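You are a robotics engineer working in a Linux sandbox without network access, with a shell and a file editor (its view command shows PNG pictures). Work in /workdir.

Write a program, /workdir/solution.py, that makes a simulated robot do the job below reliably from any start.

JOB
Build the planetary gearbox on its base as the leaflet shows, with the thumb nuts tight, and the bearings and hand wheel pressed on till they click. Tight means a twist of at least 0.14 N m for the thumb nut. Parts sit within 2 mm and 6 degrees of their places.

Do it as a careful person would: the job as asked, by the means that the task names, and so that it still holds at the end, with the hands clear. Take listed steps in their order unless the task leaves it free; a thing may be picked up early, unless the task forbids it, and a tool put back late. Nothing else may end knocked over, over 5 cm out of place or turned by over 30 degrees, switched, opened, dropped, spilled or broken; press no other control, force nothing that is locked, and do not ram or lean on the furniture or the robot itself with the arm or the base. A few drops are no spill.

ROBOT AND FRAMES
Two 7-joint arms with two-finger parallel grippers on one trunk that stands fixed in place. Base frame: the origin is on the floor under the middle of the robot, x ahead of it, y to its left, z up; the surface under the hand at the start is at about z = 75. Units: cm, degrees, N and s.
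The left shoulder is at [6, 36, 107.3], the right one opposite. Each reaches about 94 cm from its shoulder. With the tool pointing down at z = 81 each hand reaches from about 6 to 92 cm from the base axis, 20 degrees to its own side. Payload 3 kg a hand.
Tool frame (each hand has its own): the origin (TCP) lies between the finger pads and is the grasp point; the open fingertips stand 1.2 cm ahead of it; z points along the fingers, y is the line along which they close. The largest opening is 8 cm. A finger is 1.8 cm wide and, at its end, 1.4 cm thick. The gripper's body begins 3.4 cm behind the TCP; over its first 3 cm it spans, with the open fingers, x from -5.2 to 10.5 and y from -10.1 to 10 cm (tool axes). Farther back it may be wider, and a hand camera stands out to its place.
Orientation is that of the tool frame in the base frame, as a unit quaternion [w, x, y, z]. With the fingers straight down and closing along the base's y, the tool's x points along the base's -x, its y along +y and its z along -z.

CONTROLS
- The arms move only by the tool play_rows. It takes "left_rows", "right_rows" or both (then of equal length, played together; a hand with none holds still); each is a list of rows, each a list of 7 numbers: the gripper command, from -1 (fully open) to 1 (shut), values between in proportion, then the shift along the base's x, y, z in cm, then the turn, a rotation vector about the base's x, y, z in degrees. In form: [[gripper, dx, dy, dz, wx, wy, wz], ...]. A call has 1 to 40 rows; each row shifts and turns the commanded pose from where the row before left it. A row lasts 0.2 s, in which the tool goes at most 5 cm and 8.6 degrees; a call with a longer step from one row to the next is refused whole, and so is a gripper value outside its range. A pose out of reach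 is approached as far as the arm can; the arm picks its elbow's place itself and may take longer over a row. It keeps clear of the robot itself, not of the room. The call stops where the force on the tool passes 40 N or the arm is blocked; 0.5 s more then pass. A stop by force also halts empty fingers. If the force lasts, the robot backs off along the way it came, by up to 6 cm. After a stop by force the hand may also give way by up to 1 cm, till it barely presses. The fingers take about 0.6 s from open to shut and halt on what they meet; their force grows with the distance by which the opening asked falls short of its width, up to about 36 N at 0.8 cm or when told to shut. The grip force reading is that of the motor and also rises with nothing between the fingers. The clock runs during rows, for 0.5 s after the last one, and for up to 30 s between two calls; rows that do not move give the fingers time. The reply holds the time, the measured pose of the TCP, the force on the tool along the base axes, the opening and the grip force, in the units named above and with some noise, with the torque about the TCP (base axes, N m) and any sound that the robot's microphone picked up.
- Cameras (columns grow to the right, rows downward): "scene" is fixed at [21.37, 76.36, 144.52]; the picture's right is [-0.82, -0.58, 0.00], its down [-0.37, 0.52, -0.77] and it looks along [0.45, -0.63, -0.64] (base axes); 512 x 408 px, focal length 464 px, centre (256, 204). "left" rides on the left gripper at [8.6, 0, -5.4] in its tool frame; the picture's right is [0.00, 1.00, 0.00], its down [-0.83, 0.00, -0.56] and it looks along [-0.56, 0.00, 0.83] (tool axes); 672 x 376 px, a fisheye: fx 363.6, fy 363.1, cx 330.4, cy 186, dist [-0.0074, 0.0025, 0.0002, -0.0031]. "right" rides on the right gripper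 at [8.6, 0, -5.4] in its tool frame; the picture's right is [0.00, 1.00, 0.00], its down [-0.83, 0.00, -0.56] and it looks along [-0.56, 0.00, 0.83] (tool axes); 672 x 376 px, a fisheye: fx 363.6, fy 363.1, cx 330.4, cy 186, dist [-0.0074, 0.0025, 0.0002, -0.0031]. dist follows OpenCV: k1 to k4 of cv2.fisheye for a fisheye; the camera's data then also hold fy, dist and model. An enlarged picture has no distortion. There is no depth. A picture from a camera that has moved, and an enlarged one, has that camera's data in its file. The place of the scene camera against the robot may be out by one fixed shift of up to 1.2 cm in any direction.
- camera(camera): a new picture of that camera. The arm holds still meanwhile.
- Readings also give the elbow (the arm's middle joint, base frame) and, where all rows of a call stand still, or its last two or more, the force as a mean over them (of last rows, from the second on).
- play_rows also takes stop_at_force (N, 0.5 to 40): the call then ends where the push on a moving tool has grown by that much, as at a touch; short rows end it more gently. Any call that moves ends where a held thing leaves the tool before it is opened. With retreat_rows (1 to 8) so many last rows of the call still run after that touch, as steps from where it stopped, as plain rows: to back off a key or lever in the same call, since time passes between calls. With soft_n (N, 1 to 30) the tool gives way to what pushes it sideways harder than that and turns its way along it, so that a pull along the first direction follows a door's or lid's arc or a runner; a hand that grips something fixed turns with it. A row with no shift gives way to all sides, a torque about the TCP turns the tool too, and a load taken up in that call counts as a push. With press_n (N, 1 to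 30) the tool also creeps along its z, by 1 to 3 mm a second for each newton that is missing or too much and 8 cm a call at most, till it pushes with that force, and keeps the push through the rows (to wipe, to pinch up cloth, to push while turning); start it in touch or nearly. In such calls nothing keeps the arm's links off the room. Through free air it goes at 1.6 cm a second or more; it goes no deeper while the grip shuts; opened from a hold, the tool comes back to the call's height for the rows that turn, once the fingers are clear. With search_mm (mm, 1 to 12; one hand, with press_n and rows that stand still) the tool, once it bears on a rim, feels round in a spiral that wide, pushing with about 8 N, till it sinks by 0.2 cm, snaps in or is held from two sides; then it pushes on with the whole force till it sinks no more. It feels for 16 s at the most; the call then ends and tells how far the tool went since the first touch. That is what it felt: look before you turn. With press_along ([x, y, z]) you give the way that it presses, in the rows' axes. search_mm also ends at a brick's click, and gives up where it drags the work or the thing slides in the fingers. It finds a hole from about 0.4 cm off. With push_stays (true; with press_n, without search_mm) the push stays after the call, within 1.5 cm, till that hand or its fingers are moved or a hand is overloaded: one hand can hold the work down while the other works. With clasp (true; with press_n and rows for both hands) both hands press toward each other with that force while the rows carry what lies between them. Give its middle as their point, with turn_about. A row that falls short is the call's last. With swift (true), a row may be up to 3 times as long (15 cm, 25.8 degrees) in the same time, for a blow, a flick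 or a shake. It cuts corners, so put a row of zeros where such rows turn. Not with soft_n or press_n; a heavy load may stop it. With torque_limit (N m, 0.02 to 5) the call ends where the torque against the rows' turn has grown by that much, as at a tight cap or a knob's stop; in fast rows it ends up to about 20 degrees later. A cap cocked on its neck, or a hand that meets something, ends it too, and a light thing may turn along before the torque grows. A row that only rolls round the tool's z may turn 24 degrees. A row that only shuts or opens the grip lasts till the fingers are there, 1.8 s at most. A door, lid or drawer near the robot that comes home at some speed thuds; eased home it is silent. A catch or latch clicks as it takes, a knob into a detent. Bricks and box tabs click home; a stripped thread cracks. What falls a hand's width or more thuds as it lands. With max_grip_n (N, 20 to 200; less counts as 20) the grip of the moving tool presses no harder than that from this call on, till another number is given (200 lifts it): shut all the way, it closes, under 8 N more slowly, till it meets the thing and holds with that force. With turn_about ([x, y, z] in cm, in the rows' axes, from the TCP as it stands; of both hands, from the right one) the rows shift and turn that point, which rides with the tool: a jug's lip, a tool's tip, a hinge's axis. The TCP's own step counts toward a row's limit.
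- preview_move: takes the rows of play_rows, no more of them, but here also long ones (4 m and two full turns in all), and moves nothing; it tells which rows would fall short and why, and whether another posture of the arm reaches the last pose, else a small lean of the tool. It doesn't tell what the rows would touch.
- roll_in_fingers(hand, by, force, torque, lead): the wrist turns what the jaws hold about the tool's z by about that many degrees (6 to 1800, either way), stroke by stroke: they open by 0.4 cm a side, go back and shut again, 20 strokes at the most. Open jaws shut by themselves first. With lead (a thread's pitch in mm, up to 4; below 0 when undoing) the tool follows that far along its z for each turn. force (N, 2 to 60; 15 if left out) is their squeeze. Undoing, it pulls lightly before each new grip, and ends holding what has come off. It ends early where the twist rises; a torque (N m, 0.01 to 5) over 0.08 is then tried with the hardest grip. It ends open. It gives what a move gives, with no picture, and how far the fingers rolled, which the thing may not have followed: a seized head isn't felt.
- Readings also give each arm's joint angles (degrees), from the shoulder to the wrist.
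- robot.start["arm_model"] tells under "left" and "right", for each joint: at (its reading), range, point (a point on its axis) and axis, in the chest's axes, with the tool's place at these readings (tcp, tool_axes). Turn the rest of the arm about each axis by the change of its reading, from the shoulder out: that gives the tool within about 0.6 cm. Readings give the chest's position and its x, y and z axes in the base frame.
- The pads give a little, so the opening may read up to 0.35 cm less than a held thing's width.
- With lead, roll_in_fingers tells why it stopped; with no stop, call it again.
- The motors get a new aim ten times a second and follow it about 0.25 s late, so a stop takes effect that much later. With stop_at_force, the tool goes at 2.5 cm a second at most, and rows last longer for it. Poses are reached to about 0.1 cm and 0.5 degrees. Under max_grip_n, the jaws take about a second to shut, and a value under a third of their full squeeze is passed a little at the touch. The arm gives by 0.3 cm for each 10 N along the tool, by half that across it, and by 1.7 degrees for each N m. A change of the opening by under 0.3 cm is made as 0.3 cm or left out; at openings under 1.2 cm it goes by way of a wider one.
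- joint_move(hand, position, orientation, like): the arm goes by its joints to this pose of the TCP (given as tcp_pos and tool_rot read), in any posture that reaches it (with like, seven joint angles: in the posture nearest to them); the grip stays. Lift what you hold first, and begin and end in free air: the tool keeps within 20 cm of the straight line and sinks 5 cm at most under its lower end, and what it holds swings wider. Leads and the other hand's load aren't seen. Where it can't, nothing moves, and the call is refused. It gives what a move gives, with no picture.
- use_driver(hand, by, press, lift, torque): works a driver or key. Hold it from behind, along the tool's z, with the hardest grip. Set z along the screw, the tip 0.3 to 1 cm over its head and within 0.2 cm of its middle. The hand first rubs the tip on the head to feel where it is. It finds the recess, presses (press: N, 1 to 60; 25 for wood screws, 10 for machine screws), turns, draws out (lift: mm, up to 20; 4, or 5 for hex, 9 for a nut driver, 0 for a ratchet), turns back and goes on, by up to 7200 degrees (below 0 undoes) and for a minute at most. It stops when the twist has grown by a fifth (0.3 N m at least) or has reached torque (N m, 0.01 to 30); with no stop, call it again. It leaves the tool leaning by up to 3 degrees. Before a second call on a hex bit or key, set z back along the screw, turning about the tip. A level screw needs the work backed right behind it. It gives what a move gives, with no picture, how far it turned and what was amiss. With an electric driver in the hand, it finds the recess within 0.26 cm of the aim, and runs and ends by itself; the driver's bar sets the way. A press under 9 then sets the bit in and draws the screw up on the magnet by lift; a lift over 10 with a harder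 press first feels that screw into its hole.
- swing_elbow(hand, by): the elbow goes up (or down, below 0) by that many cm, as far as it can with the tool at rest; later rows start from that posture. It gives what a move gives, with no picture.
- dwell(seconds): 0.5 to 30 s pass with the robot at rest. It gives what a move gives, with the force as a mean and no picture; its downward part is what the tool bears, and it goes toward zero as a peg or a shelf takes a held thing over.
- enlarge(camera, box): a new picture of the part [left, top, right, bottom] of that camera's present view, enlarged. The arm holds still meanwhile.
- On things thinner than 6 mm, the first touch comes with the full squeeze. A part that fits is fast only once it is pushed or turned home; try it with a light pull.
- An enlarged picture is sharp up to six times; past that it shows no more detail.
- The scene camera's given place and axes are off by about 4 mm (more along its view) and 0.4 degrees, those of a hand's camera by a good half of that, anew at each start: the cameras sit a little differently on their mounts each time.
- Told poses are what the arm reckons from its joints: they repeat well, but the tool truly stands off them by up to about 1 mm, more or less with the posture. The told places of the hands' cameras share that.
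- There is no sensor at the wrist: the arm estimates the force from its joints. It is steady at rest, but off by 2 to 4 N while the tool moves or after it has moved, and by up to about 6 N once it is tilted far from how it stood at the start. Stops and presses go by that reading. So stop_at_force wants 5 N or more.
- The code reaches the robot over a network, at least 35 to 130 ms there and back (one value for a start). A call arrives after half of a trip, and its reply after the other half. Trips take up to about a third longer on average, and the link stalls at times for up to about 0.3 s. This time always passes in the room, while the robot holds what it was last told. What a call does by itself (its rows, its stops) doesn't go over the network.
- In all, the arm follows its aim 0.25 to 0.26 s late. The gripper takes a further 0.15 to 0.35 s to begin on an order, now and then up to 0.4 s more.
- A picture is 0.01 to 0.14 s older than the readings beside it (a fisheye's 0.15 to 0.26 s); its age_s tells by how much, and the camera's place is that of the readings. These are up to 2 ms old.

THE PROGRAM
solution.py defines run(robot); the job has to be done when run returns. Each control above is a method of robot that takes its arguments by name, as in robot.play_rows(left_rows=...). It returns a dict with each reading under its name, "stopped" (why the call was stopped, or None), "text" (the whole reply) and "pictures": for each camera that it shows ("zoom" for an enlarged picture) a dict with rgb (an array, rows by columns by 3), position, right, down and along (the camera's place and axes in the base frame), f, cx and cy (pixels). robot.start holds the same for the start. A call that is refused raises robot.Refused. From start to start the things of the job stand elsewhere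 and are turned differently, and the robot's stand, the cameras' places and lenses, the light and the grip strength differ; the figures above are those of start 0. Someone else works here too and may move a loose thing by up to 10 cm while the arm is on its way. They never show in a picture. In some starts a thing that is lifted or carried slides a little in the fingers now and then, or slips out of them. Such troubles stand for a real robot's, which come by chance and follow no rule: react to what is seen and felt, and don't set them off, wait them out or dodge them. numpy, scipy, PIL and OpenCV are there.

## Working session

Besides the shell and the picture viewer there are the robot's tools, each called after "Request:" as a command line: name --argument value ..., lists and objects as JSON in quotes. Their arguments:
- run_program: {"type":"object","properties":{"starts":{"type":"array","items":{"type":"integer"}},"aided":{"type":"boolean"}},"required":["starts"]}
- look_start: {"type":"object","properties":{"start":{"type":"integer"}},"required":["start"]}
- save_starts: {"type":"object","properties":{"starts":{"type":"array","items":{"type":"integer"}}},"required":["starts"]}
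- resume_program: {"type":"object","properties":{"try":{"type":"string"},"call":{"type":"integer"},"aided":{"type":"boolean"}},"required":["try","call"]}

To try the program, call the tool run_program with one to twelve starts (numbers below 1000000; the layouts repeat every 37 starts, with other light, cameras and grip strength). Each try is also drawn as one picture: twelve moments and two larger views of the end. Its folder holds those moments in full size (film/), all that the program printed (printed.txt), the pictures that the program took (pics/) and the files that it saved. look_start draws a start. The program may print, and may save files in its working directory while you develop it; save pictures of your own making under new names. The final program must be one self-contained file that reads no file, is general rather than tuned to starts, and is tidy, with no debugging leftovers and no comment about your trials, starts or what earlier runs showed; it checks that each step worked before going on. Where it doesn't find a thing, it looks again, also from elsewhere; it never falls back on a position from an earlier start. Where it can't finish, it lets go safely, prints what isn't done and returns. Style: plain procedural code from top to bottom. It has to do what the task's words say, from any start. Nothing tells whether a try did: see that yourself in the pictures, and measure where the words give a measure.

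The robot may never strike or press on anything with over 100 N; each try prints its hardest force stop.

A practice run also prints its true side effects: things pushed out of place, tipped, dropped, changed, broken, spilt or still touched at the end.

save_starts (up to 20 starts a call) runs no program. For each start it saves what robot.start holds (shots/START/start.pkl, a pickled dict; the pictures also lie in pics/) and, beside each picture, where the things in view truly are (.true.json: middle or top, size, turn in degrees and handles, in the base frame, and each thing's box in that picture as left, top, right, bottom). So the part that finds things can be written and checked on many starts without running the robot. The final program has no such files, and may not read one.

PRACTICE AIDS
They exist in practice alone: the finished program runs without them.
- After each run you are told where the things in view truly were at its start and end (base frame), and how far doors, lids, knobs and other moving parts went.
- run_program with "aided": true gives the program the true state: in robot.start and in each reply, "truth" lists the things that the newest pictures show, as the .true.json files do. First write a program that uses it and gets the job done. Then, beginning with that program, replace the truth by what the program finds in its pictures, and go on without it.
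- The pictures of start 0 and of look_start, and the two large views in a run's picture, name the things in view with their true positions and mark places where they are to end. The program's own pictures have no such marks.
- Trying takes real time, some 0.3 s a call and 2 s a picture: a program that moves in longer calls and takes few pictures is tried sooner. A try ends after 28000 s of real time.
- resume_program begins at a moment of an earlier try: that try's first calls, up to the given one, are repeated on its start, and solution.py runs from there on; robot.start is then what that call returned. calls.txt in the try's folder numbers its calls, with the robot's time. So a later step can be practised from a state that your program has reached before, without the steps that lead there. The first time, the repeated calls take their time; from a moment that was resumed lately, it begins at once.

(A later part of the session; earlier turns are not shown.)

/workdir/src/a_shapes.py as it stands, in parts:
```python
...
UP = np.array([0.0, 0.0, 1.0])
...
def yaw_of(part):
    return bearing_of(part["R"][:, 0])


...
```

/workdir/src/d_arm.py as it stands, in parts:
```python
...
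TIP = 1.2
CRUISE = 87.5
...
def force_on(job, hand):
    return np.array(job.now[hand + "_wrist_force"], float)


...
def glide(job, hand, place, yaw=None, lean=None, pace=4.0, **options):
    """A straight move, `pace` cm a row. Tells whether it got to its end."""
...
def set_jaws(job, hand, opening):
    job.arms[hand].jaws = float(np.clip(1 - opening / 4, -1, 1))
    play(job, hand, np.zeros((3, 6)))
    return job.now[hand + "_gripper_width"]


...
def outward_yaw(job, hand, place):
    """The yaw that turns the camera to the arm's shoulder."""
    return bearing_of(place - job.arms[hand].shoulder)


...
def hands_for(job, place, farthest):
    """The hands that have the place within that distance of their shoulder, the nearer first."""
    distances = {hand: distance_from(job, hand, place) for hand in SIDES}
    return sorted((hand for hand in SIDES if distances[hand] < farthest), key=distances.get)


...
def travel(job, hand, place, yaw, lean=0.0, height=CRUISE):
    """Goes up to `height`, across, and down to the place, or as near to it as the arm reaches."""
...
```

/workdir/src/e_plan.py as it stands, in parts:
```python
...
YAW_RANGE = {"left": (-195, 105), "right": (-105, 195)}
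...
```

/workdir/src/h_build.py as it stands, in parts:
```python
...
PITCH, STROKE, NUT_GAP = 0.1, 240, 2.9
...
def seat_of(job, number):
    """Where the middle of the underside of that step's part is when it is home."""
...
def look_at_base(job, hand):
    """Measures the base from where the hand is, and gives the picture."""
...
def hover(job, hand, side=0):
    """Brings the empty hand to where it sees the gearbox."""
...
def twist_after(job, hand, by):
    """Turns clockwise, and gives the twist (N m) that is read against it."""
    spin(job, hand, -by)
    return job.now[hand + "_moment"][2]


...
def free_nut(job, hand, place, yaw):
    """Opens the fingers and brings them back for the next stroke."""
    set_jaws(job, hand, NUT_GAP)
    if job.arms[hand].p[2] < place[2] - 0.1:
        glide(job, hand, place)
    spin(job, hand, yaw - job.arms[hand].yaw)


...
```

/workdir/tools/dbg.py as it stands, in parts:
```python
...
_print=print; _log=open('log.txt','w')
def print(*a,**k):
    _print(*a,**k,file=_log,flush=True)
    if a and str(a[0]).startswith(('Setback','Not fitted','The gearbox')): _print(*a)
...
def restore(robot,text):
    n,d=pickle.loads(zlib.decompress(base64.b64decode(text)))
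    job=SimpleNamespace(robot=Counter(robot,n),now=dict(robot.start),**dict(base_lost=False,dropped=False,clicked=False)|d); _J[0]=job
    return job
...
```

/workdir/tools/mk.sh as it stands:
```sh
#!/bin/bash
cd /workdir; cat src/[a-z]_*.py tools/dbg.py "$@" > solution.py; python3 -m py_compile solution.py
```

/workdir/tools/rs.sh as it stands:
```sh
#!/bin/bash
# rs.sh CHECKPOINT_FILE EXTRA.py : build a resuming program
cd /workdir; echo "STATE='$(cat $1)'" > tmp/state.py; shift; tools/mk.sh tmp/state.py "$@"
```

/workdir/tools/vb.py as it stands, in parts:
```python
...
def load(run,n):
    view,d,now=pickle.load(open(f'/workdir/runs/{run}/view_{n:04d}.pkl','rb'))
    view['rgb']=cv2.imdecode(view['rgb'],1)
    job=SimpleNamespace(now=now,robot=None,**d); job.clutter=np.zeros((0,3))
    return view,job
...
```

```bash
cd /workdir && awk '/STEP 16/{p=1} p' runs/031_start111/log.txt | cut -c1-250 | grep -v -E "^  (located|held|grip|approach|inserted)|^pick|^      " | sed -E 's/tilt \[[^]]*\]//' | head -130; grep -h "twist" runs/031_start127/log.txt | tr -d '\n'
```

```text
=== call 820 STEP 16 thumb nut t 1252.8 real 2273 cpu 299
  base base [78.57 15.02 75.  ] yaw 62.8  s 0.85 [0.04 0.   0.01] dbg_0838 
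  base base [78.52 15.   74.99] yaw 62.9  s 0.80 [-0.05 -0.02 -0.01] dbg_0843 
=== call 857 STEP 16 thumb nut t 1299.3 real 2353 cpu 304
  base base [78.45 15.   75.02] yaw 62.8  s 0.83 [-0.07 -0.    0.03] dbg_0861 
  SEAT thumb nut r 3.578 a 121.2 h 8.312 yaw -0.3 tilt 0.7 s 0.81 high 0.44
    [866] >> stopped in row 7 (left hand): the force on the tool changed by as much as was asked; the commanded pose now lies on the row's line | 
    [866] play: p [74.95 14.84 85.89] err [0.1  0.02 1.  ] F [-3.1, 1.2, 1.6] M [-0.13, -0.29, -0.01] w 2.93 t 1315.7
Setback: the fingers met something beside the thumb nut
=== call 867 BACKOFF t 1316.8 real 2381 cpu 305
=== call 870 STEP 16 thumb nut t 1319.8 real 2384 cpu 305
  base base [78.43 15.04 74.99] yaw 62.8  s 0.78 [-0.02  0.04 -0.02] dbg_0874 
  SEAT thumb nut r 3.604 a 120.1 h 8.397 yaw -0.3 tilt 0.3 s 0.78 high 0.53
 3:-0.10 3:0.02 3:-0.04 3:0.04 240:-0.03 240:-0.09 240:0.10 240:0.02 240:-0.03 240:-0.11 [G 42 Fz 11.6 z 84.90] 40:0.03 40:-0.02 40:-0.03 40:0.01 40:-0.05 40:-0.10 [Fz 8.8 z 84.81 w 2.05]
 [G 42 Fz 12.5 z 84.99] 40:-0.02 40:0.05 40:-0.12 40:0.02 40:0.16 [Fz 10.5 z 84.94 w 2.03]
 6:0.11 6:0.14 6:0.17 6:0.13 6:0.05 [G 42 Fz 12.6 z 85.01] 10:-0.09 5:0.02 5:0.00 5:-0.06 5:-0.04 [Fz 10.3 z 85.00 w 2.03]
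  twist -0.15
 [G 42 Fz 10.2 z 84.88] 40:-0.04 40:-0.09 40:-0.06 40:-0.09 40:0.21 [Fz 8.7 z 84.86 w 2.02]
 6:-0.15 6:-0.09 6:-0.04 6:-0.01 6:-0.03 [G 42 Fz 6.4 z 84.87] 10:0.30 5:0.19 5:0.22 5:0.11 5:0.28 [Fz 8.6 z 84.87 w 2.00]
  twist 0.28
 6:-0.03 6:-0.03 6:0.02 6:0.06 6:0.05 [G 41 Fz 9.7 z 84.95] 10:0.08 5:0.25 5:0.16 5:0.21 5:0.44 [Fz 8.6 z 84.87 w 2.02]
  twist 0.21
  base base [78.5  15.03 74.99] yaw 62.2  s 0.84 [ 0.06 -0.   -0.  ] dbg_0989 
  SEAT thumb nut r 3.606 a 120.0 h 7.824 yaw -0.3 tilt 0.3 s 0.84 high -0.05
=== call 989 STEP 17 thumb nut t 1485.8 real 2830 cpu 308
  base base [78.48 14.99 75.  ] yaw 62.2  s 0.67 [-0.01 -0.04  0.01] dbg_1007 
  base base [78.54 15.02 74.92] yaw 62.3  s 0.73 [ 0.05  0.03 -0.08] dbg_1012 
=== call 1023 STEP 17 thumb nut t 1530.2 real 2903 cpu 312
  base base [78.52 15.03 74.99] yaw 62.4  s 0.86 [-0.02  0.01  0.07] dbg_1027 
  SEAT thumb nut r 3.612 a -120.2 h 8.425 yaw -0.0 tilt 0.2 s 0.73 high 0.55
 3:0.06 3:0.11 3:0.15 3:0.16 240:-0.05 240:-0.08 240:-0.01 240:-0.02 240:-0.02 240:0.02 [G 42 Fz 9.5 z 84.84] 40:0.05 40:0.01 40:0.01 40:0.00 40:-0.10 40:0.03 [Fz 5.7 z 84.75 w 2.03]
 [G 42 Fz 10.2 z 84.87] 40:0.06 40:0.04 40:-0.01 40:0.03 40:-0.11 40:0.01 [Fz 7.3 z 84.77 w 2.05]
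 [G 42 Fz 8.4 z 84.82] 40:-0.05 40:0.00 40:0.07 40:0.06 40:0.15 40:0.24 [Fz 6.7 z 84.65 w 2.05]
 6:-0.17 6:-0.15 6:-0.21 6:-0.04 6:-0.12 [G 42 Fz 8.8 z 84.87] 10:0.20 5:0.03 5:0.17 5:0.27 5:0.24 [Fz 9.3 z 84.87 w 2.02]
  twist 0.32
 6:-0.02 6:-0.03 6:0.05 6:0.05 6:-0.10 [G 42 Fz 9.3 z 84.87] 10:0.05 5:0.00 5:0.01 5:0.08 5:0.04 [Fz 7.1 z 84.90 w 2.02]
  twist 0.05
 [G 42 Fz 8.8 z 84.89] 40:0.13 40:0.18 [Fz 7.3 z 84.90 w 2.03]
 6:0.00 6:-0.08 6:0.02 6:0.05 6:0.03 [G 42 Fz 7.5 z 84.92] 10:0.11 5:0.12 5:0.18 5:0.10 5:0.18 [Fz 10.3 z 84.92 w 2.02]
  twist 0.13
 [G 43 Fz 8.4 z 84.90] 40:0.04 40:0.22 [Fz 8.6 z 84.89 w 2.02]
 6:-0.12 6:-0.08 6:-0.07 6:0.01 6:-0.05 [G 42 Fz 7.4 z 84.85] 10:0.23 5:0.28 5:0.24 5:0.12 5:0.26 [Fz 8.4 z 84.90 w 2.02]
  twist 0.29
 6:-0.06 6:0.02 6:-0.04 6:0.00 6:-0.04 [G 42 Fz 9.0 z 84.87] 10:0.27 5:0.34 5:0.15 5:0.24 5:0.20 [Fz 9.1 z 84.89 w 2.02]
  twist 0.26
  base base [78.5  15.1  74.98] yaw 62.5  s 0.83 [-0.02  0.07 -0.01] dbg_1188 
  SEAT thumb nut r 3.596 a -120.2 h 7.841 yaw -0.0 tilt 0.1 s 0.84 high -0.03
=== call 1188 STEP 18 thumb nut t 1740.9 real 3500 cpu 315
  set down thumb nut [72.05 -3.46 75.4 ] yaw -30.3  s 0.00
  base base [78.5  15.12 74.93] yaw 62.7  s 0.70 [ 0.    0.02 -0.06] dbg_1235 
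  base base [78.49 15.09 74.97] yaw 62.4  s 0.88 [-0.01 -0.03  0.04] dbg_1240 
=== call 1257 STEP 18 thumb nut t 1834.7 real 3625 cpu 320
  base base [78.49 15.11 74.98] yaw 62.8  s 0.91 [-0.01  0.02  0.01] dbg_1261 
  SEAT thumb nut r 3.591 a -0.2 h 8.423 yaw 0.4 tilt 0.2 s 0.81 high 0.56
 3:-0.10 3:-0.13 3:-0.10 3:-0.05 240:-0.02 240:0.11 240:0.06 240:-0.06 240:0.02 240:0.11 [G 42 Fz 10.0 z 84.83] 40:0.02 40:-0.12 40:0.04 40:0.01 40:0.07 40:0.01 [Fz 5.5 z 84.75 w 2.03]
 [G 42 Fz 6.7 z 84.77] 40:0.05 40:-0.06 40:0.04 40:0.11 40:-0.04 40:-0.02 [Fz 6.7 z 84.70 w 2.03]
 [G 42 Fz 10.3 z 84.85] 40:0.09 40:-0.11 40:-0.06 40:-0.10 40:0.25 [Fz 8.4 z 84.78 w 2.03]
 6:0.06 6:0.11 6:0.04 6:0.07 6:0.02 [G 42 Fz 8.3 z 84.81] 10:0.20 5:0.22 5:0.33 5:0.20 5:0.19 [Fz 6.6 z 84.70 w 2.02]
  twist 0.17
 6:0.05 6:0.03 6:0.10 6:0.01 6:-0.11 [G 42 Fz 5.6 z 84.83] 10:0.10 5:0.13 5:0.11 5:0.13 5:0.19 [Fz 10.8 z 84.88 w 2.02]
  twist 0.12
 [G 42 Fz 9.2 z 84.86] 40:0.23 [Fz 10.6 z 84.89 w 2.02]
 6:0.05 6:0.00 6:-0.06 6:-0.11 6:-0.07 [G 42 Fz 11.5 z 84.85] 10:-0.01 5:0.08 5:0.17 5:0.01 5:0.08 [Fz 8.9 z 84.89 w 2.02]
  twist 0.10
 [G 42 Fz 8.1 z 84.81] 40:0.17 [Fz 6.2 z 84.77 w 2.05]
 6:0.09 6:0.07 6:-0.09 6:-0.09 6:-0.02 [G 42 Fz 7.2 z 84.79] 10:0.25 5:0.18 5:0.32 5:0.31 5:0.15 [Fz 7.1 z 84.68 w 2.02]
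  twist 0.25
 6:0.11 6:0.06 6:0.20 6:0.09 6:0.14 [G 42 Fz 12.3 z 84.83] 10:0.29 5:0.23 5:0.23 5:0.22 5:0.23 [Fz 12.2 z 84.89 w 2.00]
  twist 0.12
 [G 42 Fz 7.3 z 84.89] 40:0.24 [Fz 11.7 z 84.89 w 2.02]
 6:-0.01 6:0.06 6:0.10 6:0.04 6:0.08 [G 42 Fz 8.7 z 84.85] 10:0.24 5:0.41 5:0.37 5:0.19 5:0.30 [Fz 13.4 z 84.89 w 2.00]
  twist 0.25
 6:0.04 6:0.05 6:0.11 6:0.03 6:-0.10 [G 42 Fz 9.0 z 84.80] 10:-0.19    [1443] >> stopped in row 1 (left hand): the held thing left the tool; the commanded pose is now the measured one | 
    [1443] play: p [80.14 18.23 84.51] err [ 0.01 -0.08  0.16] F [-2.2, 1.9, 1.5] M [-0.2, 0.07, 0.03] w 0.0 t 2057.8
Setback: the left hand met something as it turned
=== call 1445 BACKOFF t 2060.2 real 4317 cpu 322
=== call 1448 STEP 18 thumb nut t 2064.1 real 4320 cpu 322
  base base [79.31 16.91 75.  ] yaw 50.4  s 0.91 [0.83 1.8  0.02] dbg_1452 BASEMOVED
  SEAT thumb nut r 3.604 a -0.1 h 7.840 yaw 0.4 tilt 0.0 s 0.76 high -0.03
 3:0.15 3:0.18 3:0.24 3:0.08 [G 42 Fz 8.5 z 84.82] 40:0.24 40:0.35 [Fz 9.5 z 84.91 w 2.02]
 6:-0.09 6:-0.07 6:-0.03 6:-0.11 6:-0.09 [G 42 Fz 8.3 z 84.82] 10:0.18 5:0.26 5:0.20 5:0.20 5:0.13 [Fz 8.7 z 84.87 w 2.02]
  twist 0.27
 6:0.02 6:0.03 6:0.06 6:0.03 6:-0.03 [G 42 Fz 8.4 z 84.81] 10:0.11 5:0.02 5:0.11 5:0.29 5:0.23 [Fz 7.6 z 84.90 w 2.02]
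  twist 0.13
 [G 42 Fz 7.8 z 84.87] 40:0.18 40:0.10 40:-0.09 40:0.29 40:0.17 40:0.27 [Fz 11.8 z 84.88 w 2.02]
 [G 42 Fz 12.2 z 84.90] 40:0.02    [1513] >> stopped in row 2 (left hand): the held thing left the tool; the commanded pose is now the measured one | 
    [1513] play: p [81.52 19.69 84.5 ] err [-0.09  0.    0.13] F [-2.7, 3.0, 3.2] M [-0.49, -0.17, -0.09] w 0.0 t 2143.6
Setback: the left hand met something as it turned
=== call 1515 BACKOFF t 2146.2 real 4541 cpu 328
=== call 1518 STEP 18 thumb nut t 2150.1 real 4554 cpu 328
  base base [80.91 17.58 74.99] yaw 41.5  s 0.93 [ 1.6   0.67 -0.01] dbg_1522 BASEMOVED
  SEAT thumb nut r 3.594 a -0.7 h 7.825 yaw 0.4 tilt 1.1 s 0.81 high -0.04
 3:-0.02 3:-0.06 3:0.05 3:0.04 [G 41 Fz 6.7 z 84.83] 40:0.14 40:0.14 40:0.21 [Fz 7.7 z 84.88 w 2.00]
 6:0.03 6:-0.03 6:-0.07 6:-0.05 6:-0.04 [G 42 Fz 8.0 z 84.85] 10:0.27 5:0.19 5:0.23 5:0.31 5:0.30 [Fz 8.8 z 84.88 w 2.02]
  twist 0.29
 6:0.09 6:0.10 6:0.02 6:0.02 6:-0.03 [G 42 Fz 7.6 z 84.81] 10:0.26 5:0.39 5:0.30 5:0.35 5:0.37 [Fz 8.3 z 84.80 w 2.03]
  twist 0.29
  base base [80.97 17.66 74.91] yaw 41.2  s 0.92 [ 0.06  0.09 -0.09] dbg_1575 
  SEAT thumb nut r 3.609 a 0.2 h 7.904 yaw 0.4 tilt 0.3 s 0.77 high 0.04
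=== call 1575 STEP 19 hand wheel t 2220.7 real 4680 cpu 336
  base base [80.96 17.64 74.9 ] yaw 41.2  s 0.88 [-0.02 -0.02 -0.01] dbg_1578 
  base base [78.86 17.19 74.88] yaw 42.1  s 0.79 [ 0.24  0.38 -0.02] dbg_1591 BASEMOVED
=== call 1591 STEP 19 hand wheel t 2242.9 real 4709 cpu 338
stock True front 57.5 ['tray [ 71.75 -11.25  75.  ] yaw 0.0  s 0.00', 'tray [71.75 43.75 75.  ] yaw -6.0 tilt [ 0. -0.] s 0.00'] base [78.86 17.19 74.88] yaw 42.1 tilt [-0. -0.] s 0.79
    han 65.9,-24.9,75.4 0.91
=== call 1609 STEP 19 hand wheel t 2267.1 real 4732 cpu 344
  set down hand wheel [ 67.05 -10.73  75.4 ] yaw 15.2  s 0.00
  base base [79.01 17.29 74.87] yaw 42.3  s 0.61 [ 0.14  0.1  -0.01] dbg_1654 
  base base [78.81 17.16 74.97] yaw 42.1  s 0.80 [-0.2  -0.13  0.1 ] dbg_1659 BASEMOVED
=== call 1667 STEP 19 hand wheel t 2352.2 real 4812 cpu 349
  base base [78.83 17.17 74.9 ] yaw 42.0  s 0.88 [ 0.03  0.   -0.07] dbg_1671 
  SEAT hand wheel r 0.015 a -159.8 h 8.708 yaw -0.2 tilt 0.5 s 0.88 high 0.21
    [1676] play: p [78.87 17.15 86.67] err [ 0.04 -0.03 -0.42] F [-1.8, 3.6, 7.2] M [-0.37, 0.0, 0.15] w 0.0 t 2365.3
    [1677] play: p [78.87 17.14 86.64] err [ 0.04 -0.04 -0.45] F [-3.5, 5.3, 13.0] M [-0.41, 0.06, 0.14] w 0.0 t 2366.7
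    [1678] play: p [78.86 17.15 86.63] err [ 0.03 -0.03 -0.46] F [-3.4, 4.2, 15.7] M [-0.4, 0.04, 0.14] w 0.0 t 2368.0
    [1679] play: p [78.87 17.15 86.62] err [ 0.04 -0.03 -0.47] F [-4.5, 4.4, 19.2] M [-0.38, 0.06, 0.16] w 0.0 t 2369.4
    [1680] play: p [78.86 17.15 86.6 ] err [ 0.03 -0.03 -0.49] F [-5.4, 4.4, 20.5] M [-0.36, 0.1, 0.15] w 0.0 t 2370.8
    [1681] play: p [78.84 17.15 86.59] err [ 0.01 -0.03 -0.5 ] F [-2.5, 4.0, 22.5] M [-0.41, 0.03, 0.14] w 0.0 t 2372.1
    [1682] >> None | heard: snap
    [1682] play: p [78.84 17.18 86.5 ] err [ 0.01  0.   -0.59] F [-3.4, 5.0, 24.6] M [-0.42, 0.12, 0.17] w 0.0 t 2373.5
  base base [78.86 17.16 74.88] yaw 42.1  s 0.89 [ 0.02 -0.01 -0.02] dbg_1688 
  SEAT hand wheel r 0.016 a -164.6 h 8.640 yaw -0.2 tilt 0.5 s 0.90 high 0.14
The gearbox is built.
  twist 0.13  twist 0.22  twist 0.18  twist -0.06  twist 0.28  twist 0.30  twist 0.04  twist 0.31  twist 0.24
```

```bash
cd /workdir && python3 - <<'EOF'
import re,glob,numpy as np
loose=[];tight=[]
for f in sorted(glob.glob('runs/02[68]_*/log.txt')+glob.glob('runs/031*/log.txt')):
    s=open(f).read(); G=[int(x) for x in re.findall(r'\[G (\d+)',s)]
    if not G: continue
    T=[]
    for m in re.finditer(r'\[G \d+ Fz \S+ z (\S+)\] 10:.*?\[Fz \S+ z (\S+) w (\S+)\]\n\s+twist (\S+)',s):
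        T.append(float(m[4]))
    print(f.split('/')[1],'G',int(np.median(G)),'n',len(T),'median %.2f'%np.median(T),T)
EOF
```

```text
026_start0 G 36 n 11 median 0.20 [0.05, -0.03, 0.27, 0.21, 0.2, 0.16, 0.04, 0.2, 0.06, 0.22, 0.29]
026_start10 G 35 n 11 median 0.19 [0.17, 0.14, 0.08, 0.3, 0.26, 0.01, 0.14, 0.32, 0.19, 0.3, 0.27]
026_start13 G 42 n 8 median 0.25 [0.1, 0.2, 0.22, 0.28, 0.31, 0.04, 0.47, 0.34]
026_start14 G 44 n 8 median 0.21 [0.02, 0.19, 0.22, 0.33, 0.17, 0.07, 0.23, 0.3]
026_start15 G 37 n 7 median 0.22 [0.33, 0.28, 0.15, 0.18, 0.21, 0.32, 0.22]
026_start16 G 50 n 8 median 0.26 [0.22, 0.28, 0.2, 0.31, 0.28, 0.23, 0.27, 0.24]
026_start17 G 40 n 6 median 0.29 [0.3, 0.28, 0.31, 0.19, 0.31, 0.19]
026_start18 G 47 n 6 median 0.29 [0.29, 0.33, 0.28, 0.32, 0.29, 0.3]
026_start19 G 37 n 12 median 0.18 [0.02, 0.18, 0.26, -0.02, 0.37, 0.22, 0.28, 0.14, 0.19, 0.15, 0.19, 0.17]
026_start4 G 41 n 7 median 0.24 [0.14, 0.15, 0.24, 0.29, 0.26, 0.27, 0.24]
026_start6 G 42 n 8 median 0.22 [0.2, 0.24, 0.04, -0.05, 0.28, 0.17, 0.33, 0.24]
026_start9 G 37 n 12 median 0.22 [0.3, 0.12, 0.27, 0.14, 0.16, 0.31, 0.19, 0.25, 0.3, 0.08, 0.29, 0.16]
028_start38 G 38 n 6 median 0.25 [0.27, 0.23, 0.21, 0.27, 0.23, 0.27]
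028_start39 G 36 n 8 median 0.22 [0.28, 0.3, 0.15, 0.11, 0.23, 0.21, 0.2, 0.3]
028_start43 G 31 n 12 median 0.15 [-0.08, -0.13, 0.04, 0.14, 0.15, 0.15, 0.2, 0.23, 0.17, 0.11, 0.17, 0.18]
028_start44 G 44 n 9 median 0.22 [0.34, 0.13, 0.32, 0.3, 0.21, 0.22, 0.15, 0.3, 0.17]
028_start45 G 36 n 7 median 0.29 [0.29, 0.3, 0.24, 0.37, -0.03, 0.28, 0.33]
028_start47 G 32 n 6 median 0.21 [0.21, 0.19, 0.21, 0.24, 0.24, 0.22]
028_start48 G 37 n 15 median 0.16 [-0.07, 0.23, 0.09, 0.04, 0.23, 0.08, 0.3, 0.16, 0.15, 0.14, 0.16, 0.21, 0.14, 0.23, 0.35]
028_start49 G 42 n 9 median 0.22 [0.28, 0.14, 0.22, 0.25, 0.12, 0.26, 0.21, 0.25, 0.2]
028_start53 G 42 n 6 median 0.25 [0.23, 0.19, 0.3, 0.24, 0.32, 0.26]
031_start111 G 42 n 18 median 0.23 [-0.15, 0.28, 0.21, 0.32, 0.05, 0.13, 0.29, 0.26, 0.17, 0.12, 0.1, 0.25, 0.12, 0.25, 0.27, 0.13, 0.29, 0.29]
031_start112 G 32 n 9 median 0.16 [0.09, 0.2, 0.17, 0.15, 0.11, 0.21, 0.16, 0.2, 0.15]
031_start113 G 43 n 8 median 0.24 [0.23, 0.26, 0.25, 0.15, 0.22, 0.21, 0.32, 0.32]
031_start114 G 49 n 6 median 0.25 [0.22, 0.24, 0.26, 0.32, 0.28, 0.23]
031_start116 G 43 n 6 median 0.21 [0.19, 0.31, 0.33, 0.19, 0.19, 0.22]
031_start118 G 44 n 6 median 0.27 [0.34, 0.21, 0.31, 0.26, 0.27, 0.21]
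031_start119 G 39 n 9 median 0.19 [0.28, 0.26, -0.06, 0.19, 0.1, 0.21, 0.26, 0.16, 0.19]
031_start122 G 44 n 8 median 0.24 [0.17, 0.27, 0.31, 0.23, 0.14, 0.14, 0.3, 0.26]
031_start123 G 41 n 10 median 0.21 [0.3, 0.23, -0.0, 0.01, 0.18, 0.0, 0.19, 0.36, 0.29, 0.25]
031_start125 G 40 n 7 median 0.25 [0.26, 0.34, 0.29, 0.22, 0.07, 0.25, 0.21]
031_start127 G 38 n 9 median 0.22 [0.13, 0.22, 0.18, -0.06, 0.28, 0.3, 0.04, 0.31, 0.24]
031_start130 G 40 n 6 median 0.17 [0.17, 0.17, 0.17, 0.18, 0.32, 0.35]
```

```bash
cd /workdir && grep -n "=== call.*STEP 1[67]" runs/031_start112/log.txt; cat > tools/n5.py <<'EOF'
def run(robot):
    job=restore(robot,STATE)
    hand=hands_for(job,job.base['p'],200)[0]; arm=job.arms[hand]
    hover(job,hand); look_at_base(job,hand)
    seat=seat_of(job,len(job.stack)-1)
    yaw=outward_yaw(job,hand,seat)+YAW_RANGE[hand][1]-10
    set_jaws(job,hand,NUT_GAP)
    travel(job,hand,seat+(0.8+TIP+2)*UP,yaw,0,arm.p[2])
    res={}
    for rep in range(5):
        for name,h,press in (('press',0.8,0.5),('none',0.8,0),('deep',0.3,0),('deeppress',0.45,0.25)):
            place=seat+(h+TIP)*UP
            glide(job,hand,place,pace=0.3)
            idle=[twist_after(job,hand,6) for _ in range(8)]
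            set_jaws(job,hand,0)
            if press: glide(job,hand,arm.p-press*UP)
            loaded=[twist_after(job,hand,by) for by in [10]+[6]*9]
            fz=force_on(job,hand)[2]
            free_nut(job,hand,place,yaw)
            res.setdefault(name,[]).append(round(np.mean(loaded)-np.mean(idle),3))
            print(name,res[name][-1],fz)
    for k,v in res.items(): _print(k,np.round(v,3),'%.3f'%np.mean(v))
    glide(job,hand,[*arm.p[:2],CRUISE],pace=1.0); hover(job,hand); b=yaw_of(job.base); look_at_base(job,hand); _print('base turned',yaw_of(job.base)-b)
EOF
```

```text
288:=== call 713 STEP 16 thumb nut t 1062.9 real 2080 cpu 234
301:=== call 753 STEP 16 thumb nut t 1112.6 real 2160 cpu 238
318:=== call 880 STEP 17 thumb nut t 1290.5 real 2698 cpu 242
331:=== call 920 STEP 17 thumb nut t 1341.1 real 2777 cpu 245
```

```bash
cd /workdir && tools/rs.sh runs/031_start112/cp_0880.txt tools/n5.py; tail -2 solution.py | cut -c1-80
```

```text
    for k,v in res.items(): _print(k,np.round(v,3),'%.3f'%np.mean(v))
    glide(job,hand,[*arm.p[:2],CRUISE],pace=1.0); hover(job,hand); b=yaw_of(job.
```

Request:
resume_program --try "031_start112" --call 880

```text
start 112: the program crashed; ended at 1730 s after 472 calls; force stops 0; side effects: none; picture: runs/032_start112/film.png
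truly, at the start (base frame, cm): gearbox base middle [73.6, 3.7, 79.4], turned -94.0 degrees; output carrier middle [75.5, 21.1, 76.9], turned -87.0 degrees; upper carrier middle [75.8, -11.0, 76.4], turned -90.0 degrees; planet gear middle [65.4, 26.6, 76.0], turned -87.0 degrees; planet gear middle [65.6, 22.1, 76.0], turned -70.0 degrees; planet gear middle [65.9, 17.6, 76.0], turned -53.0 degrees; ring gear middle [74.8, 31.6, 76.0], turned -87.0 degrees; planet gear middle [66.0, -8.0, 76.0], turned -90.0 degrees; planet gear middle [69.4, -13.1, 76.0], turned 166.0 degrees; planet gear middle [66.0, -17.0, 76.0], turned -56.0 degrees; ring gear middle [75.7, -21.5, 76.0], turned -90.0 degrees; sun gear middle [65.2, 31.1, 76.5], turned -87.0 degrees; input gear middle [83.3, -26.1, 77.1], turned -136.0 degrees; spacer ring middle [74.3, 42.1, 76.0], turned -87.0 degrees; gearbox cover middle [75.7, -32.0, 75.9], turned -90.0 degrees; large bearing middle [65.0, 35.6, 75.8], turned -87.0 degrees
truly, at the end (base frame, cm): gearbox base middle [76.3, 5.8, 79.4], turned -113.0 degrees; output carrier middle [76.3, 5.8, 78.0], turned -107.0 degrees; upper carrier middle [76.3, 5.9, 80.6], turned -121.0 degrees; planet gear middle [75.1, 4.8, 78.9], turned 127.0 degrees; planet gear middle [77.8, 5.3, 78.9], turned -74.0 degrees; planet gear middle [75.9, 7.4, 78.9], turned -71.0 degrees; ring gear middle [76.9, 5.5, 79.0], turned -113.0 degrees; planet gear middle [77.7, 5.0, 81.2], turned -49.0 degrees; planet gear middle [74.9, 5.1, 81.2], turned -131.0 degrees; planet gear middle [76.3, 7.5, 81.2], turned -86.0 degrees; ring gear middle [76.9, 5.6, 81.3], turned -113.0 degrees; sun gear middle [76.3, 5.8, 79.4], turned -122.0 degrees; input gear middle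 [76.2, 5.8, 82.7], turned -132.0 degrees; spacer ring middle [76.9, 5.6, 80.1], turned -113.0 degrees; gearbox cover middle [76.8, 5.5, 82.4], turned -113.0 degrees; large bearing middle [76.3, 5.8, 76.9], turned -130.0 degrees
press [ 0.114  0.149 -0.016  0.014 -0.006] 0.051
none [ 0.163  0.17  -0.034  0.021  0.002] 0.064
deep [ 0.113  0.147  0.005 -0.013 -0.041] 0.042
deeppress [ 0.184 -0.004  0.045 -0.021 -0.001] 0.041
Traceback (most recent call last):
  File "solution.py", line 1857, in run
    glide(job,hand,[*arm.p[:2],CRUISE],pace=1.0); hover(job,hand); b=yaw_of(job.base); look_at_base(job,hand); _print('base turned',yaw_of(job.base)-b)
                                                                                       ~~~~~~~~~~~~^^^^^^^^^^
  File "solution.py", line 1751, in g
    r=f(*a,**k); post(r,*a,**k); return r
  File "solution.py", line 1759, in g
    pre(*a,**k); return f(*a,**k)
                        ~^^^^^^^^
  File "solution.py", line 1345, in look_at_base
    raise Setback("the base is not where it was")
<run_path>.Setback: the base is not where it was
```

```bash
cd /workdir; for f in n1 n2 n3 n4; do echo "## $f"; cat tools/$f.py; done; grep -l "roll_in" runs/*/calls.txt | head; head -40 runs/032_start112/log.txt | cut -c1-260
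```

```text
## n1
def run(robot):
    job=restore(robot,STATE)
    hand,goal,grip=job.dbg; arm=job.arms[hand]
    def S(tag): st(job,tag,hand); print('        nut h %.3f'%(held_part(job,hand)['p'][2]-75),'yaw',bearing_of(tool_pose(job,hand)[1][:,1])-90,'G',job.now[hand+'_grip_force'],job.now[hand+'_joint angles'])
    S('start')
    carry_to(job,hand,goal,grip,-0.3,pace=0.06,stop_at_force=6); S('touch')
    for k in range(3):
        note(job,job.robot.play_rows(left_rows=[[1,0,0,0,0,0,-10]]*4,press_n=5)); S('turn')
    for k in range(5):
        r=note(job,job.robot.roll_in_fingers(hand=hand,by=1080,lead=1.0,force=15)); S('roll')
        v=take_picture(job,hand,(200,100,460,360)); show(v,[])
        if r['stopped'] or 'twist' in r['text']: print(r['text'])
## n2
def run(robot):
    job=restore(robot,STATE); job.robot.n=858
    hand,goal,grip=job.dbg; arm=job.arms[hand]
    def S(tag):
        r=job.now; print(tag,job.robot.n,r[hand+'_tcp_pos'],'yaw %.1f'%(bearing_of(tool_pose(job,hand)[1][:,1])-90),'F',r[hand+'_wrist_force'],'M',r[hand+'_moment'],'w',r[hand+'_gripper_width'],'G',r[hand+'_grip_force'])
    def P(rows,**k): return note(job,job.robot.play_rows(left_rows=rows,**k))
    def B():
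        v=look(job,hand,np.array([*job.base['p'][:2],80]),6); b=fit([v],search(v,job.base,job.stack,0.3,np.arange(-30,31,3)),job.stack,rise=0.1,reach=0.3); shift_base(job,b)
        n=fit([v],thing('thumb nut',goal_of(job)['p']-0.75*UP),[job.base,*job.stack],slide=0.05,rise=0.5,reach=0.3)
        print(pp(b),pp(n),show(v,[b,n],job.stack))
    P([[0.2,0,0,0,0,0,0]]*2); S('start'); B()
    P([[0.2,0,0,0,0,0,22]]*12+[[0.2,0,0,-0.2,0,0,0]]); S('back')
    P([[1,0,0,0,0,0,0]]*3); S('shut')
    P([[1,0,0,0,0,0,0]]*4,press_n=15); S('press')
    for k in range(26):
        P([[1,0,0,0,0,0,-4]]*2,press_n=15); S('turn')
        if job.now[hand+'_moment'][2]>0.45: break
    P([[0.2,0,0,0,0,0,0]]*3); S('open'); B()
## n3
def run(robot):
    job=restore(robot,STATE); job.robot.n=858
    hand,goal,grip=job.dbg; arm=job.arms[hand]
    def S(tag):
        r=job.now; print(tag,job.robot.n,r[hand+'_tcp_pos'],'yaw %.1f'%(bearing_of(tool_pose(job,hand)[1][:,1])-90),'F',r[hand+'_wrist_force'],'M',r[hand+'_moment'][2],'w',r[hand+'_gripper_width'],'G',r[hand+'_grip_force'],r['time_s'])
    def P(rows,**k): return note(job,job.robot.play_rows(left_rows=rows,**k))
    def B():
        v=look(job,hand,np.array([*job.base['p'][:2],80]),6); b=fit([v],search(v,job.base,job.stack,0.8,np.arange(-30,31,3)),job.stack,rise=0.1,reach=0.3); shift_base(job,b)
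        n=fit([v],thing('thumb nut',goal_of(job)['p']-0.75*UP),[job.base,*job.stack],slide=0.05,rise=0.5,reach=0.3)
        print(pp(b),pp(n),show(v,[b,n],job.stack))
    note(job,job.robot.roll_in_fingers(hand=hand,by=1080,lead=1.0,force=15,torque=0.25)); S('roll'); B()
    y=bearing_of(tool_pose(job,hand)[1][:,1])-90
    P([[0.2,0,0,0,0,0,(0-y)/12]]*12); S('back')
    P([[1,0,0,0,0,0,0]]*3); S('shut')
    P([[1,0,0,-0.1,0,0,0]]*2); S('press')
    for k in range(12):
        P([[1,0,0,-0.01,0,0,-3]]*2); S('turn')
    P([[0.2,0,0,0,0,0,0]]*3); S('open'); B()
## n4
def rd(job,hand,tag):
    r=job.now; a=job.arms[hand]; p,R=tool_pose(job,hand)
    lag=wrap(bearing_of(R[:,1])-90-a.yaw)
    print(f"{tag:7s} yaw {a.yaw:5.0f} lag {lag:5.2f} z {p[2]:.2f} F {r[hand+'_wrist_force']} M {r[hand+'_moment']} w {r[hand+'_gripper_width']} G {r[hand+'_grip_force']} j7 {r[hand+'_joint angles'][6]}")
def tighten(job, hand, nut):
    arm, seat = job.arms[hand], seat_of(job, len(job.stack) - 1)
    place, first = seat + (0.75 + TIP) * UP, outward_yaw(job, hand, seat) + YAW_RANGE[hand][1] - 10
    set_jaws(job, hand, 2.9)
    travel(job, hand, place + 2 * UP, first, 0, arm.p[2])
    glide(job, hand, place, pace=0.3, stop_at_force=9)
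    left=(nut["p"][2] - seat[2]) / PITCH * 360
    print('left',left)
    while left>240+150:
        set_jaws(job, hand, 1.75); spin(job, hand, -STROKE); set_jaws(job, hand, 2.9); spin(job, hand, first - arm.yaw); left-=240
    print('left',left)
    for stroke in range(4):
        rd(job,hand,'open'); set_jaws(job, hand, 0); rd(job,hand,'shut')
        play(job, hand, [[0, 0, -0.25, 0, 0, 0]]); rd(job,hand,'loaded')
        Ms=[]; stop=False
        for k in range(6):
            play(job,hand,[[0,0,-0.005,0,0,-20]]*2); arm.yaw-=40; arm.R=turn(-40)@arm.R; rd(job,hand,'seg'); Ms.append(job.now[hand+'_moment'][2])
            if stroke==0 and k==0: base=Ms[0]
            if stroke+k>1 and Ms[-1]-base>0.25:
                stop=True; break
        if stop:
            for k in range(3):
                play(job,hand,[[0,0,-0.02,0,0,-6]]); arm.yaw-=6; arm.R=turn(-6)@arm.R; rd(job,hand,'small')
            note(job,job.robot.dwell(seconds=1)); rd(job,hand,'dwell')
        set_jaws(job, hand, 2.9); rd(job,hand,'opened')
        for k in range(3):
            play(job,hand,[[0,0,0,0,0,-6]]); arm.yaw-=6; arm.R=turn(-6)@arm.R; rd(job,hand,'free')
        rest(job,hand); glide(job,hand,place,arm.yaw,0)
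        if stop: break
        spin(job, hand, first - arm.yaw)
    glide(job, hand, [*arm.p[:2], CRUISE], pace=1.0)
def run(robot):
    STOP_AFTER[0]=1
    job=restore(robot,STATE); job.base_near=True
    for a in job.arms.values(): a.calibrated=True
    for p in job.stack: p['home']=True
    for _ in range(2): next_move(job)
runs/018_start6/calls.txt
runs/019_start6/calls.txt
runs/020_start6/calls.txt
  base base [73.55  3.85 75.  ] yaw -4.7 tilt [ 0. -0.] s 0.74 [0.01 0.03 0.01] dbg_0883 
 6:0.21 6:0.13 6:0.09 6:0.18 6:0.20 6:0.22 6:0.03 6:0.11 10:0.31 6:0.26 6:0.43 6:0.35 6:0.35 6:0.15 6:0.16 6:0.22 6:0.16 6:0.21 [Fz 3.9 z 84.87 w 2.02]
press 0.114 3.9
 6:0.12 6:0.14 6:0.14 6:0.11 6:0.06 6:0.15 6:0.10 6:0.14 10:0.26 6:0.19 6:0.30 6:0.35 6:0.28 6:0.31 6:0.35 6:0.30 6:0.26 6:0.23 [Fz -0.9 z 84.88 w 2.02]
none 0.163 -0.9
 6:0.05 6:0.04 6:0.16 6:0.09 6:0.10 6:0.10 6:0.12 6:0.07 10:0.33 6:0.08 6:0.12 6:0.36 6:0.20 6:0.12 6:0.19 6:0.17 6:0.15 6:0.32 [Fz -0.4 z 84.48 w 2.05]
deep 0.113 -0.4
 6:0.05 6:0.07 6:0.08 6:0.16 6:0.19 6:0.10 6:-0.02 6:0.11 10:0.29 6:0.26 6:0.34 6:0.27 6:0.19 6:0.24 6:0.17 6:0.33 6:0.36 6:0.32 [Fz 3.3 z 84.48 w 2.05]
deeppress 0.184 3.3
 6:0.06 6:0.15 6:0.07 6:0.07 6:0.18 6:0.13 6:0.15 6:0.11 10:0.24 6:0.37 6:0.26 6:0.34 6:0.35 6:0.22 6:0.20 6:0.29 6:0.19 6:0.18 [Fz 6.7 z 84.88 w 2.00]
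press 0.149 6.7
 6:0.06 6:0.12 6:0.10 6:0.13 6:0.16 6:0.17 6:0.14 6:-0.04 10:0.40 6:0.23 6:0.29 6:0.24 6:0.38 6:0.31 6:0.14 6:0.29 6:0.28 6:0.19 [Fz 0.1 z 84.89 w 2.00]
none 0.17 0.1
 6:0.20 6:0.12 6:0.15 6:0.09 6:0.11 6:0.22 6:0.18 6:0.06 10:0.35 6:0.30 6:0.33 6:0.25 6:0.36 6:0.30 6:0.23 6:0.29 6:0.27 6:0.20 [Fz -1.6 z 84.47 w 2.02]
deep 0.147 -1.6
 6:0.17 6:0.04 6:0.15 6:0.12 6:0.12 6:0.08 6:-0.01 6:0.04 10:0.11 6:0.14 6:0.10 6:0.12 6:0.15 6:0.01 6:0.03 6:0.08 6:0.06 6:0.05 [Fz -1.2 z 84.32 w 0.00]
deeppress -0.004 -1.2
 6:0.08 6:0.05 6:0.08 6:0.01 6:0.17 6:0.14 6:0.15 6:0.05 10:0.12 6:0.06 6:0.11 6:0.04 6:0.08 6:0.06 6:0.05 6:-0.02 6:0.19 6:0.06 [Fz -1.8 z 84.44 w 0.00]
press -0.016 -1.8
 6:0.19 6:0.23 6:0.13 6:0.13 6:0.21 6:0.18 6:0.13 6:0.03 10:0.12 6:0.04 6:0.09 6:0.11 6:0.15 6:0.15 6:0.09 6:0.13 6:0.18 6:0.14 [Fz -1.3 z 84.90 w 0.00]
none -0.034 -1.3
 6:0.13 6:0.18 6:0.09 6:0.18 6:0.18 6:0.16 6:0.06 6:0.16 10:0.15 6:0.16 6:0.10 6:0.20 6:0.18 6:0.08 6:0.16 6:0.10 6:0.16 6:0.19 [Fz -1.2 z 84.38 w 0.00]
deep 0.005 -1.2
 6:0.04 6:0.11 6:0.01 6:0.14 6:0.07 6:0.13 6:0.08 6:0.16 10:0.21 6:0.22 6:0.09 6:0.06 6:0.17 6:0.14 6:0.17 6:0.07 6:0.10 6:0.15 [Fz -2.2 z 84.27 w 0.00]
deeppress 0.045 -2.2
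 6:0.07 6:0.08 6:0.10 6:0.10 6:0.07 6:0.16 6:0.15 6:0.17 10:0.14 6:0.03 6:0.14 6:0.09 6:0.13 6:0.17 6:0.17 6:0.13 6:0.14 6:0.12 [Fz -1.7 z 84.37 w 0.00]
press 0.014 -1.7
 6:0.02 6:0.11 6:0.11 6:0.02 6:0.13 6:0.16 6:0.15 6:0.04 10:0.18 6:0.05 6:0.10 6:0.13 6:0.13 6:0.12 6:0.08 6:0.17 6:0.08 6:0.09 [Fz -1.3 z 84.85 w 0.00]
none 0.021 -1.3
 6:0.18 6:0.13 6:0.22 6:0.07 6:-0.01 6:0.15 6:0.21 6:0.06 10:0.02 6:0.11 6:0.15 6:0.21 6:0.26 6:0.02 6:0.12 6:0.08 6:0.04 6:0.12 [Fz -0.2 z 84.38 w 0.00]
deep -0.013 -0.2
 6:0.01 6:0.10 6:0.07 6:0.08 6:0.10 6:0.06 6:0.07 6:0.13 10:0.03 6:0.14 6:0.14 6:-0.04 6:-0.04 6:0.05 6:0.02 6:0.07 6:0.11 6:0.09 [Fz -0.8 z 84.31 w 0.00]
deeppress -0.021 -0.8
 6:0.00 6:0.15 6:-0.01 6:0.04 6:0.12 6:0.14 6:0.13 6:0.00 10:0.16 6:0.08 6:0.13 6:0.02 6:0.16 6:-0.06 6:0.01 6:0.07 6:0.01 6:0.07 [Fz -1.1 z 84.39 w 0.00]
press -0.006 -1.1
 6:0.09 6:0.14 6:0.12 6:0.08 6:0.03 6:0.03 6:0.12 6:0.12 10:0.12 6:0.11 6:0.12 6:0.14 6:0.18 6:0.06 6:0.05 6:0.01 6:0.04 6:0.10 [Fz -1.8 z 84.86 w 0.00]
none 0.002 -1.8
 6:0.21 6:0.03 6:0.14 6:0.02 6:0.14 6:0.11 6:0.10 6:0.04 10:0.13 6:0.08 6:0.06 6:-0.06 6:-0.06 6:0.17 6:0.05 6:0.04 6:0.11 6:0.06 [Fz -0.3 z 84.37 w 0.00]
deep -0.041 -0.3
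 6:0.18 6:0.01 6:0.03 6:0.02 6:0.14 6:0.11 6:0.11 6:0.05 10:0.03 6:0.05 6:0.14 6:0.19 6:0.00 6:0.00 6:0.08 6:0.10 6:0.12 6:0.09 [Fz -1.6 z 84.25 w 0.00]
```

```bash
cd /workdir && ls runs | awk -F_ '{print $1}' | uniq -c | tr '\n' ' '; python3 - <<'EOF'
import json,glob
f=sorted(glob.glob('/workdir/shots/0/**/*.true.json',recursive=True))[0]
d=json.load(open(f))
for t in (d if isinstance(d,list) else d.get('things',d)):
    if 'nut' in str(t): print(t)
EOF
```

```text
      1 002       1 003       1 004       1 005       1 006       1 007       1 008       1 009       1 010       1 011       1 012      12 013      12 014       3 015       1 016       1 017       1 018       1 019       1 020       1 021       1 022       8 023       1 024       1 025      12 026       3 027      12 028       8 029       1 030      12 031       1 032 
```

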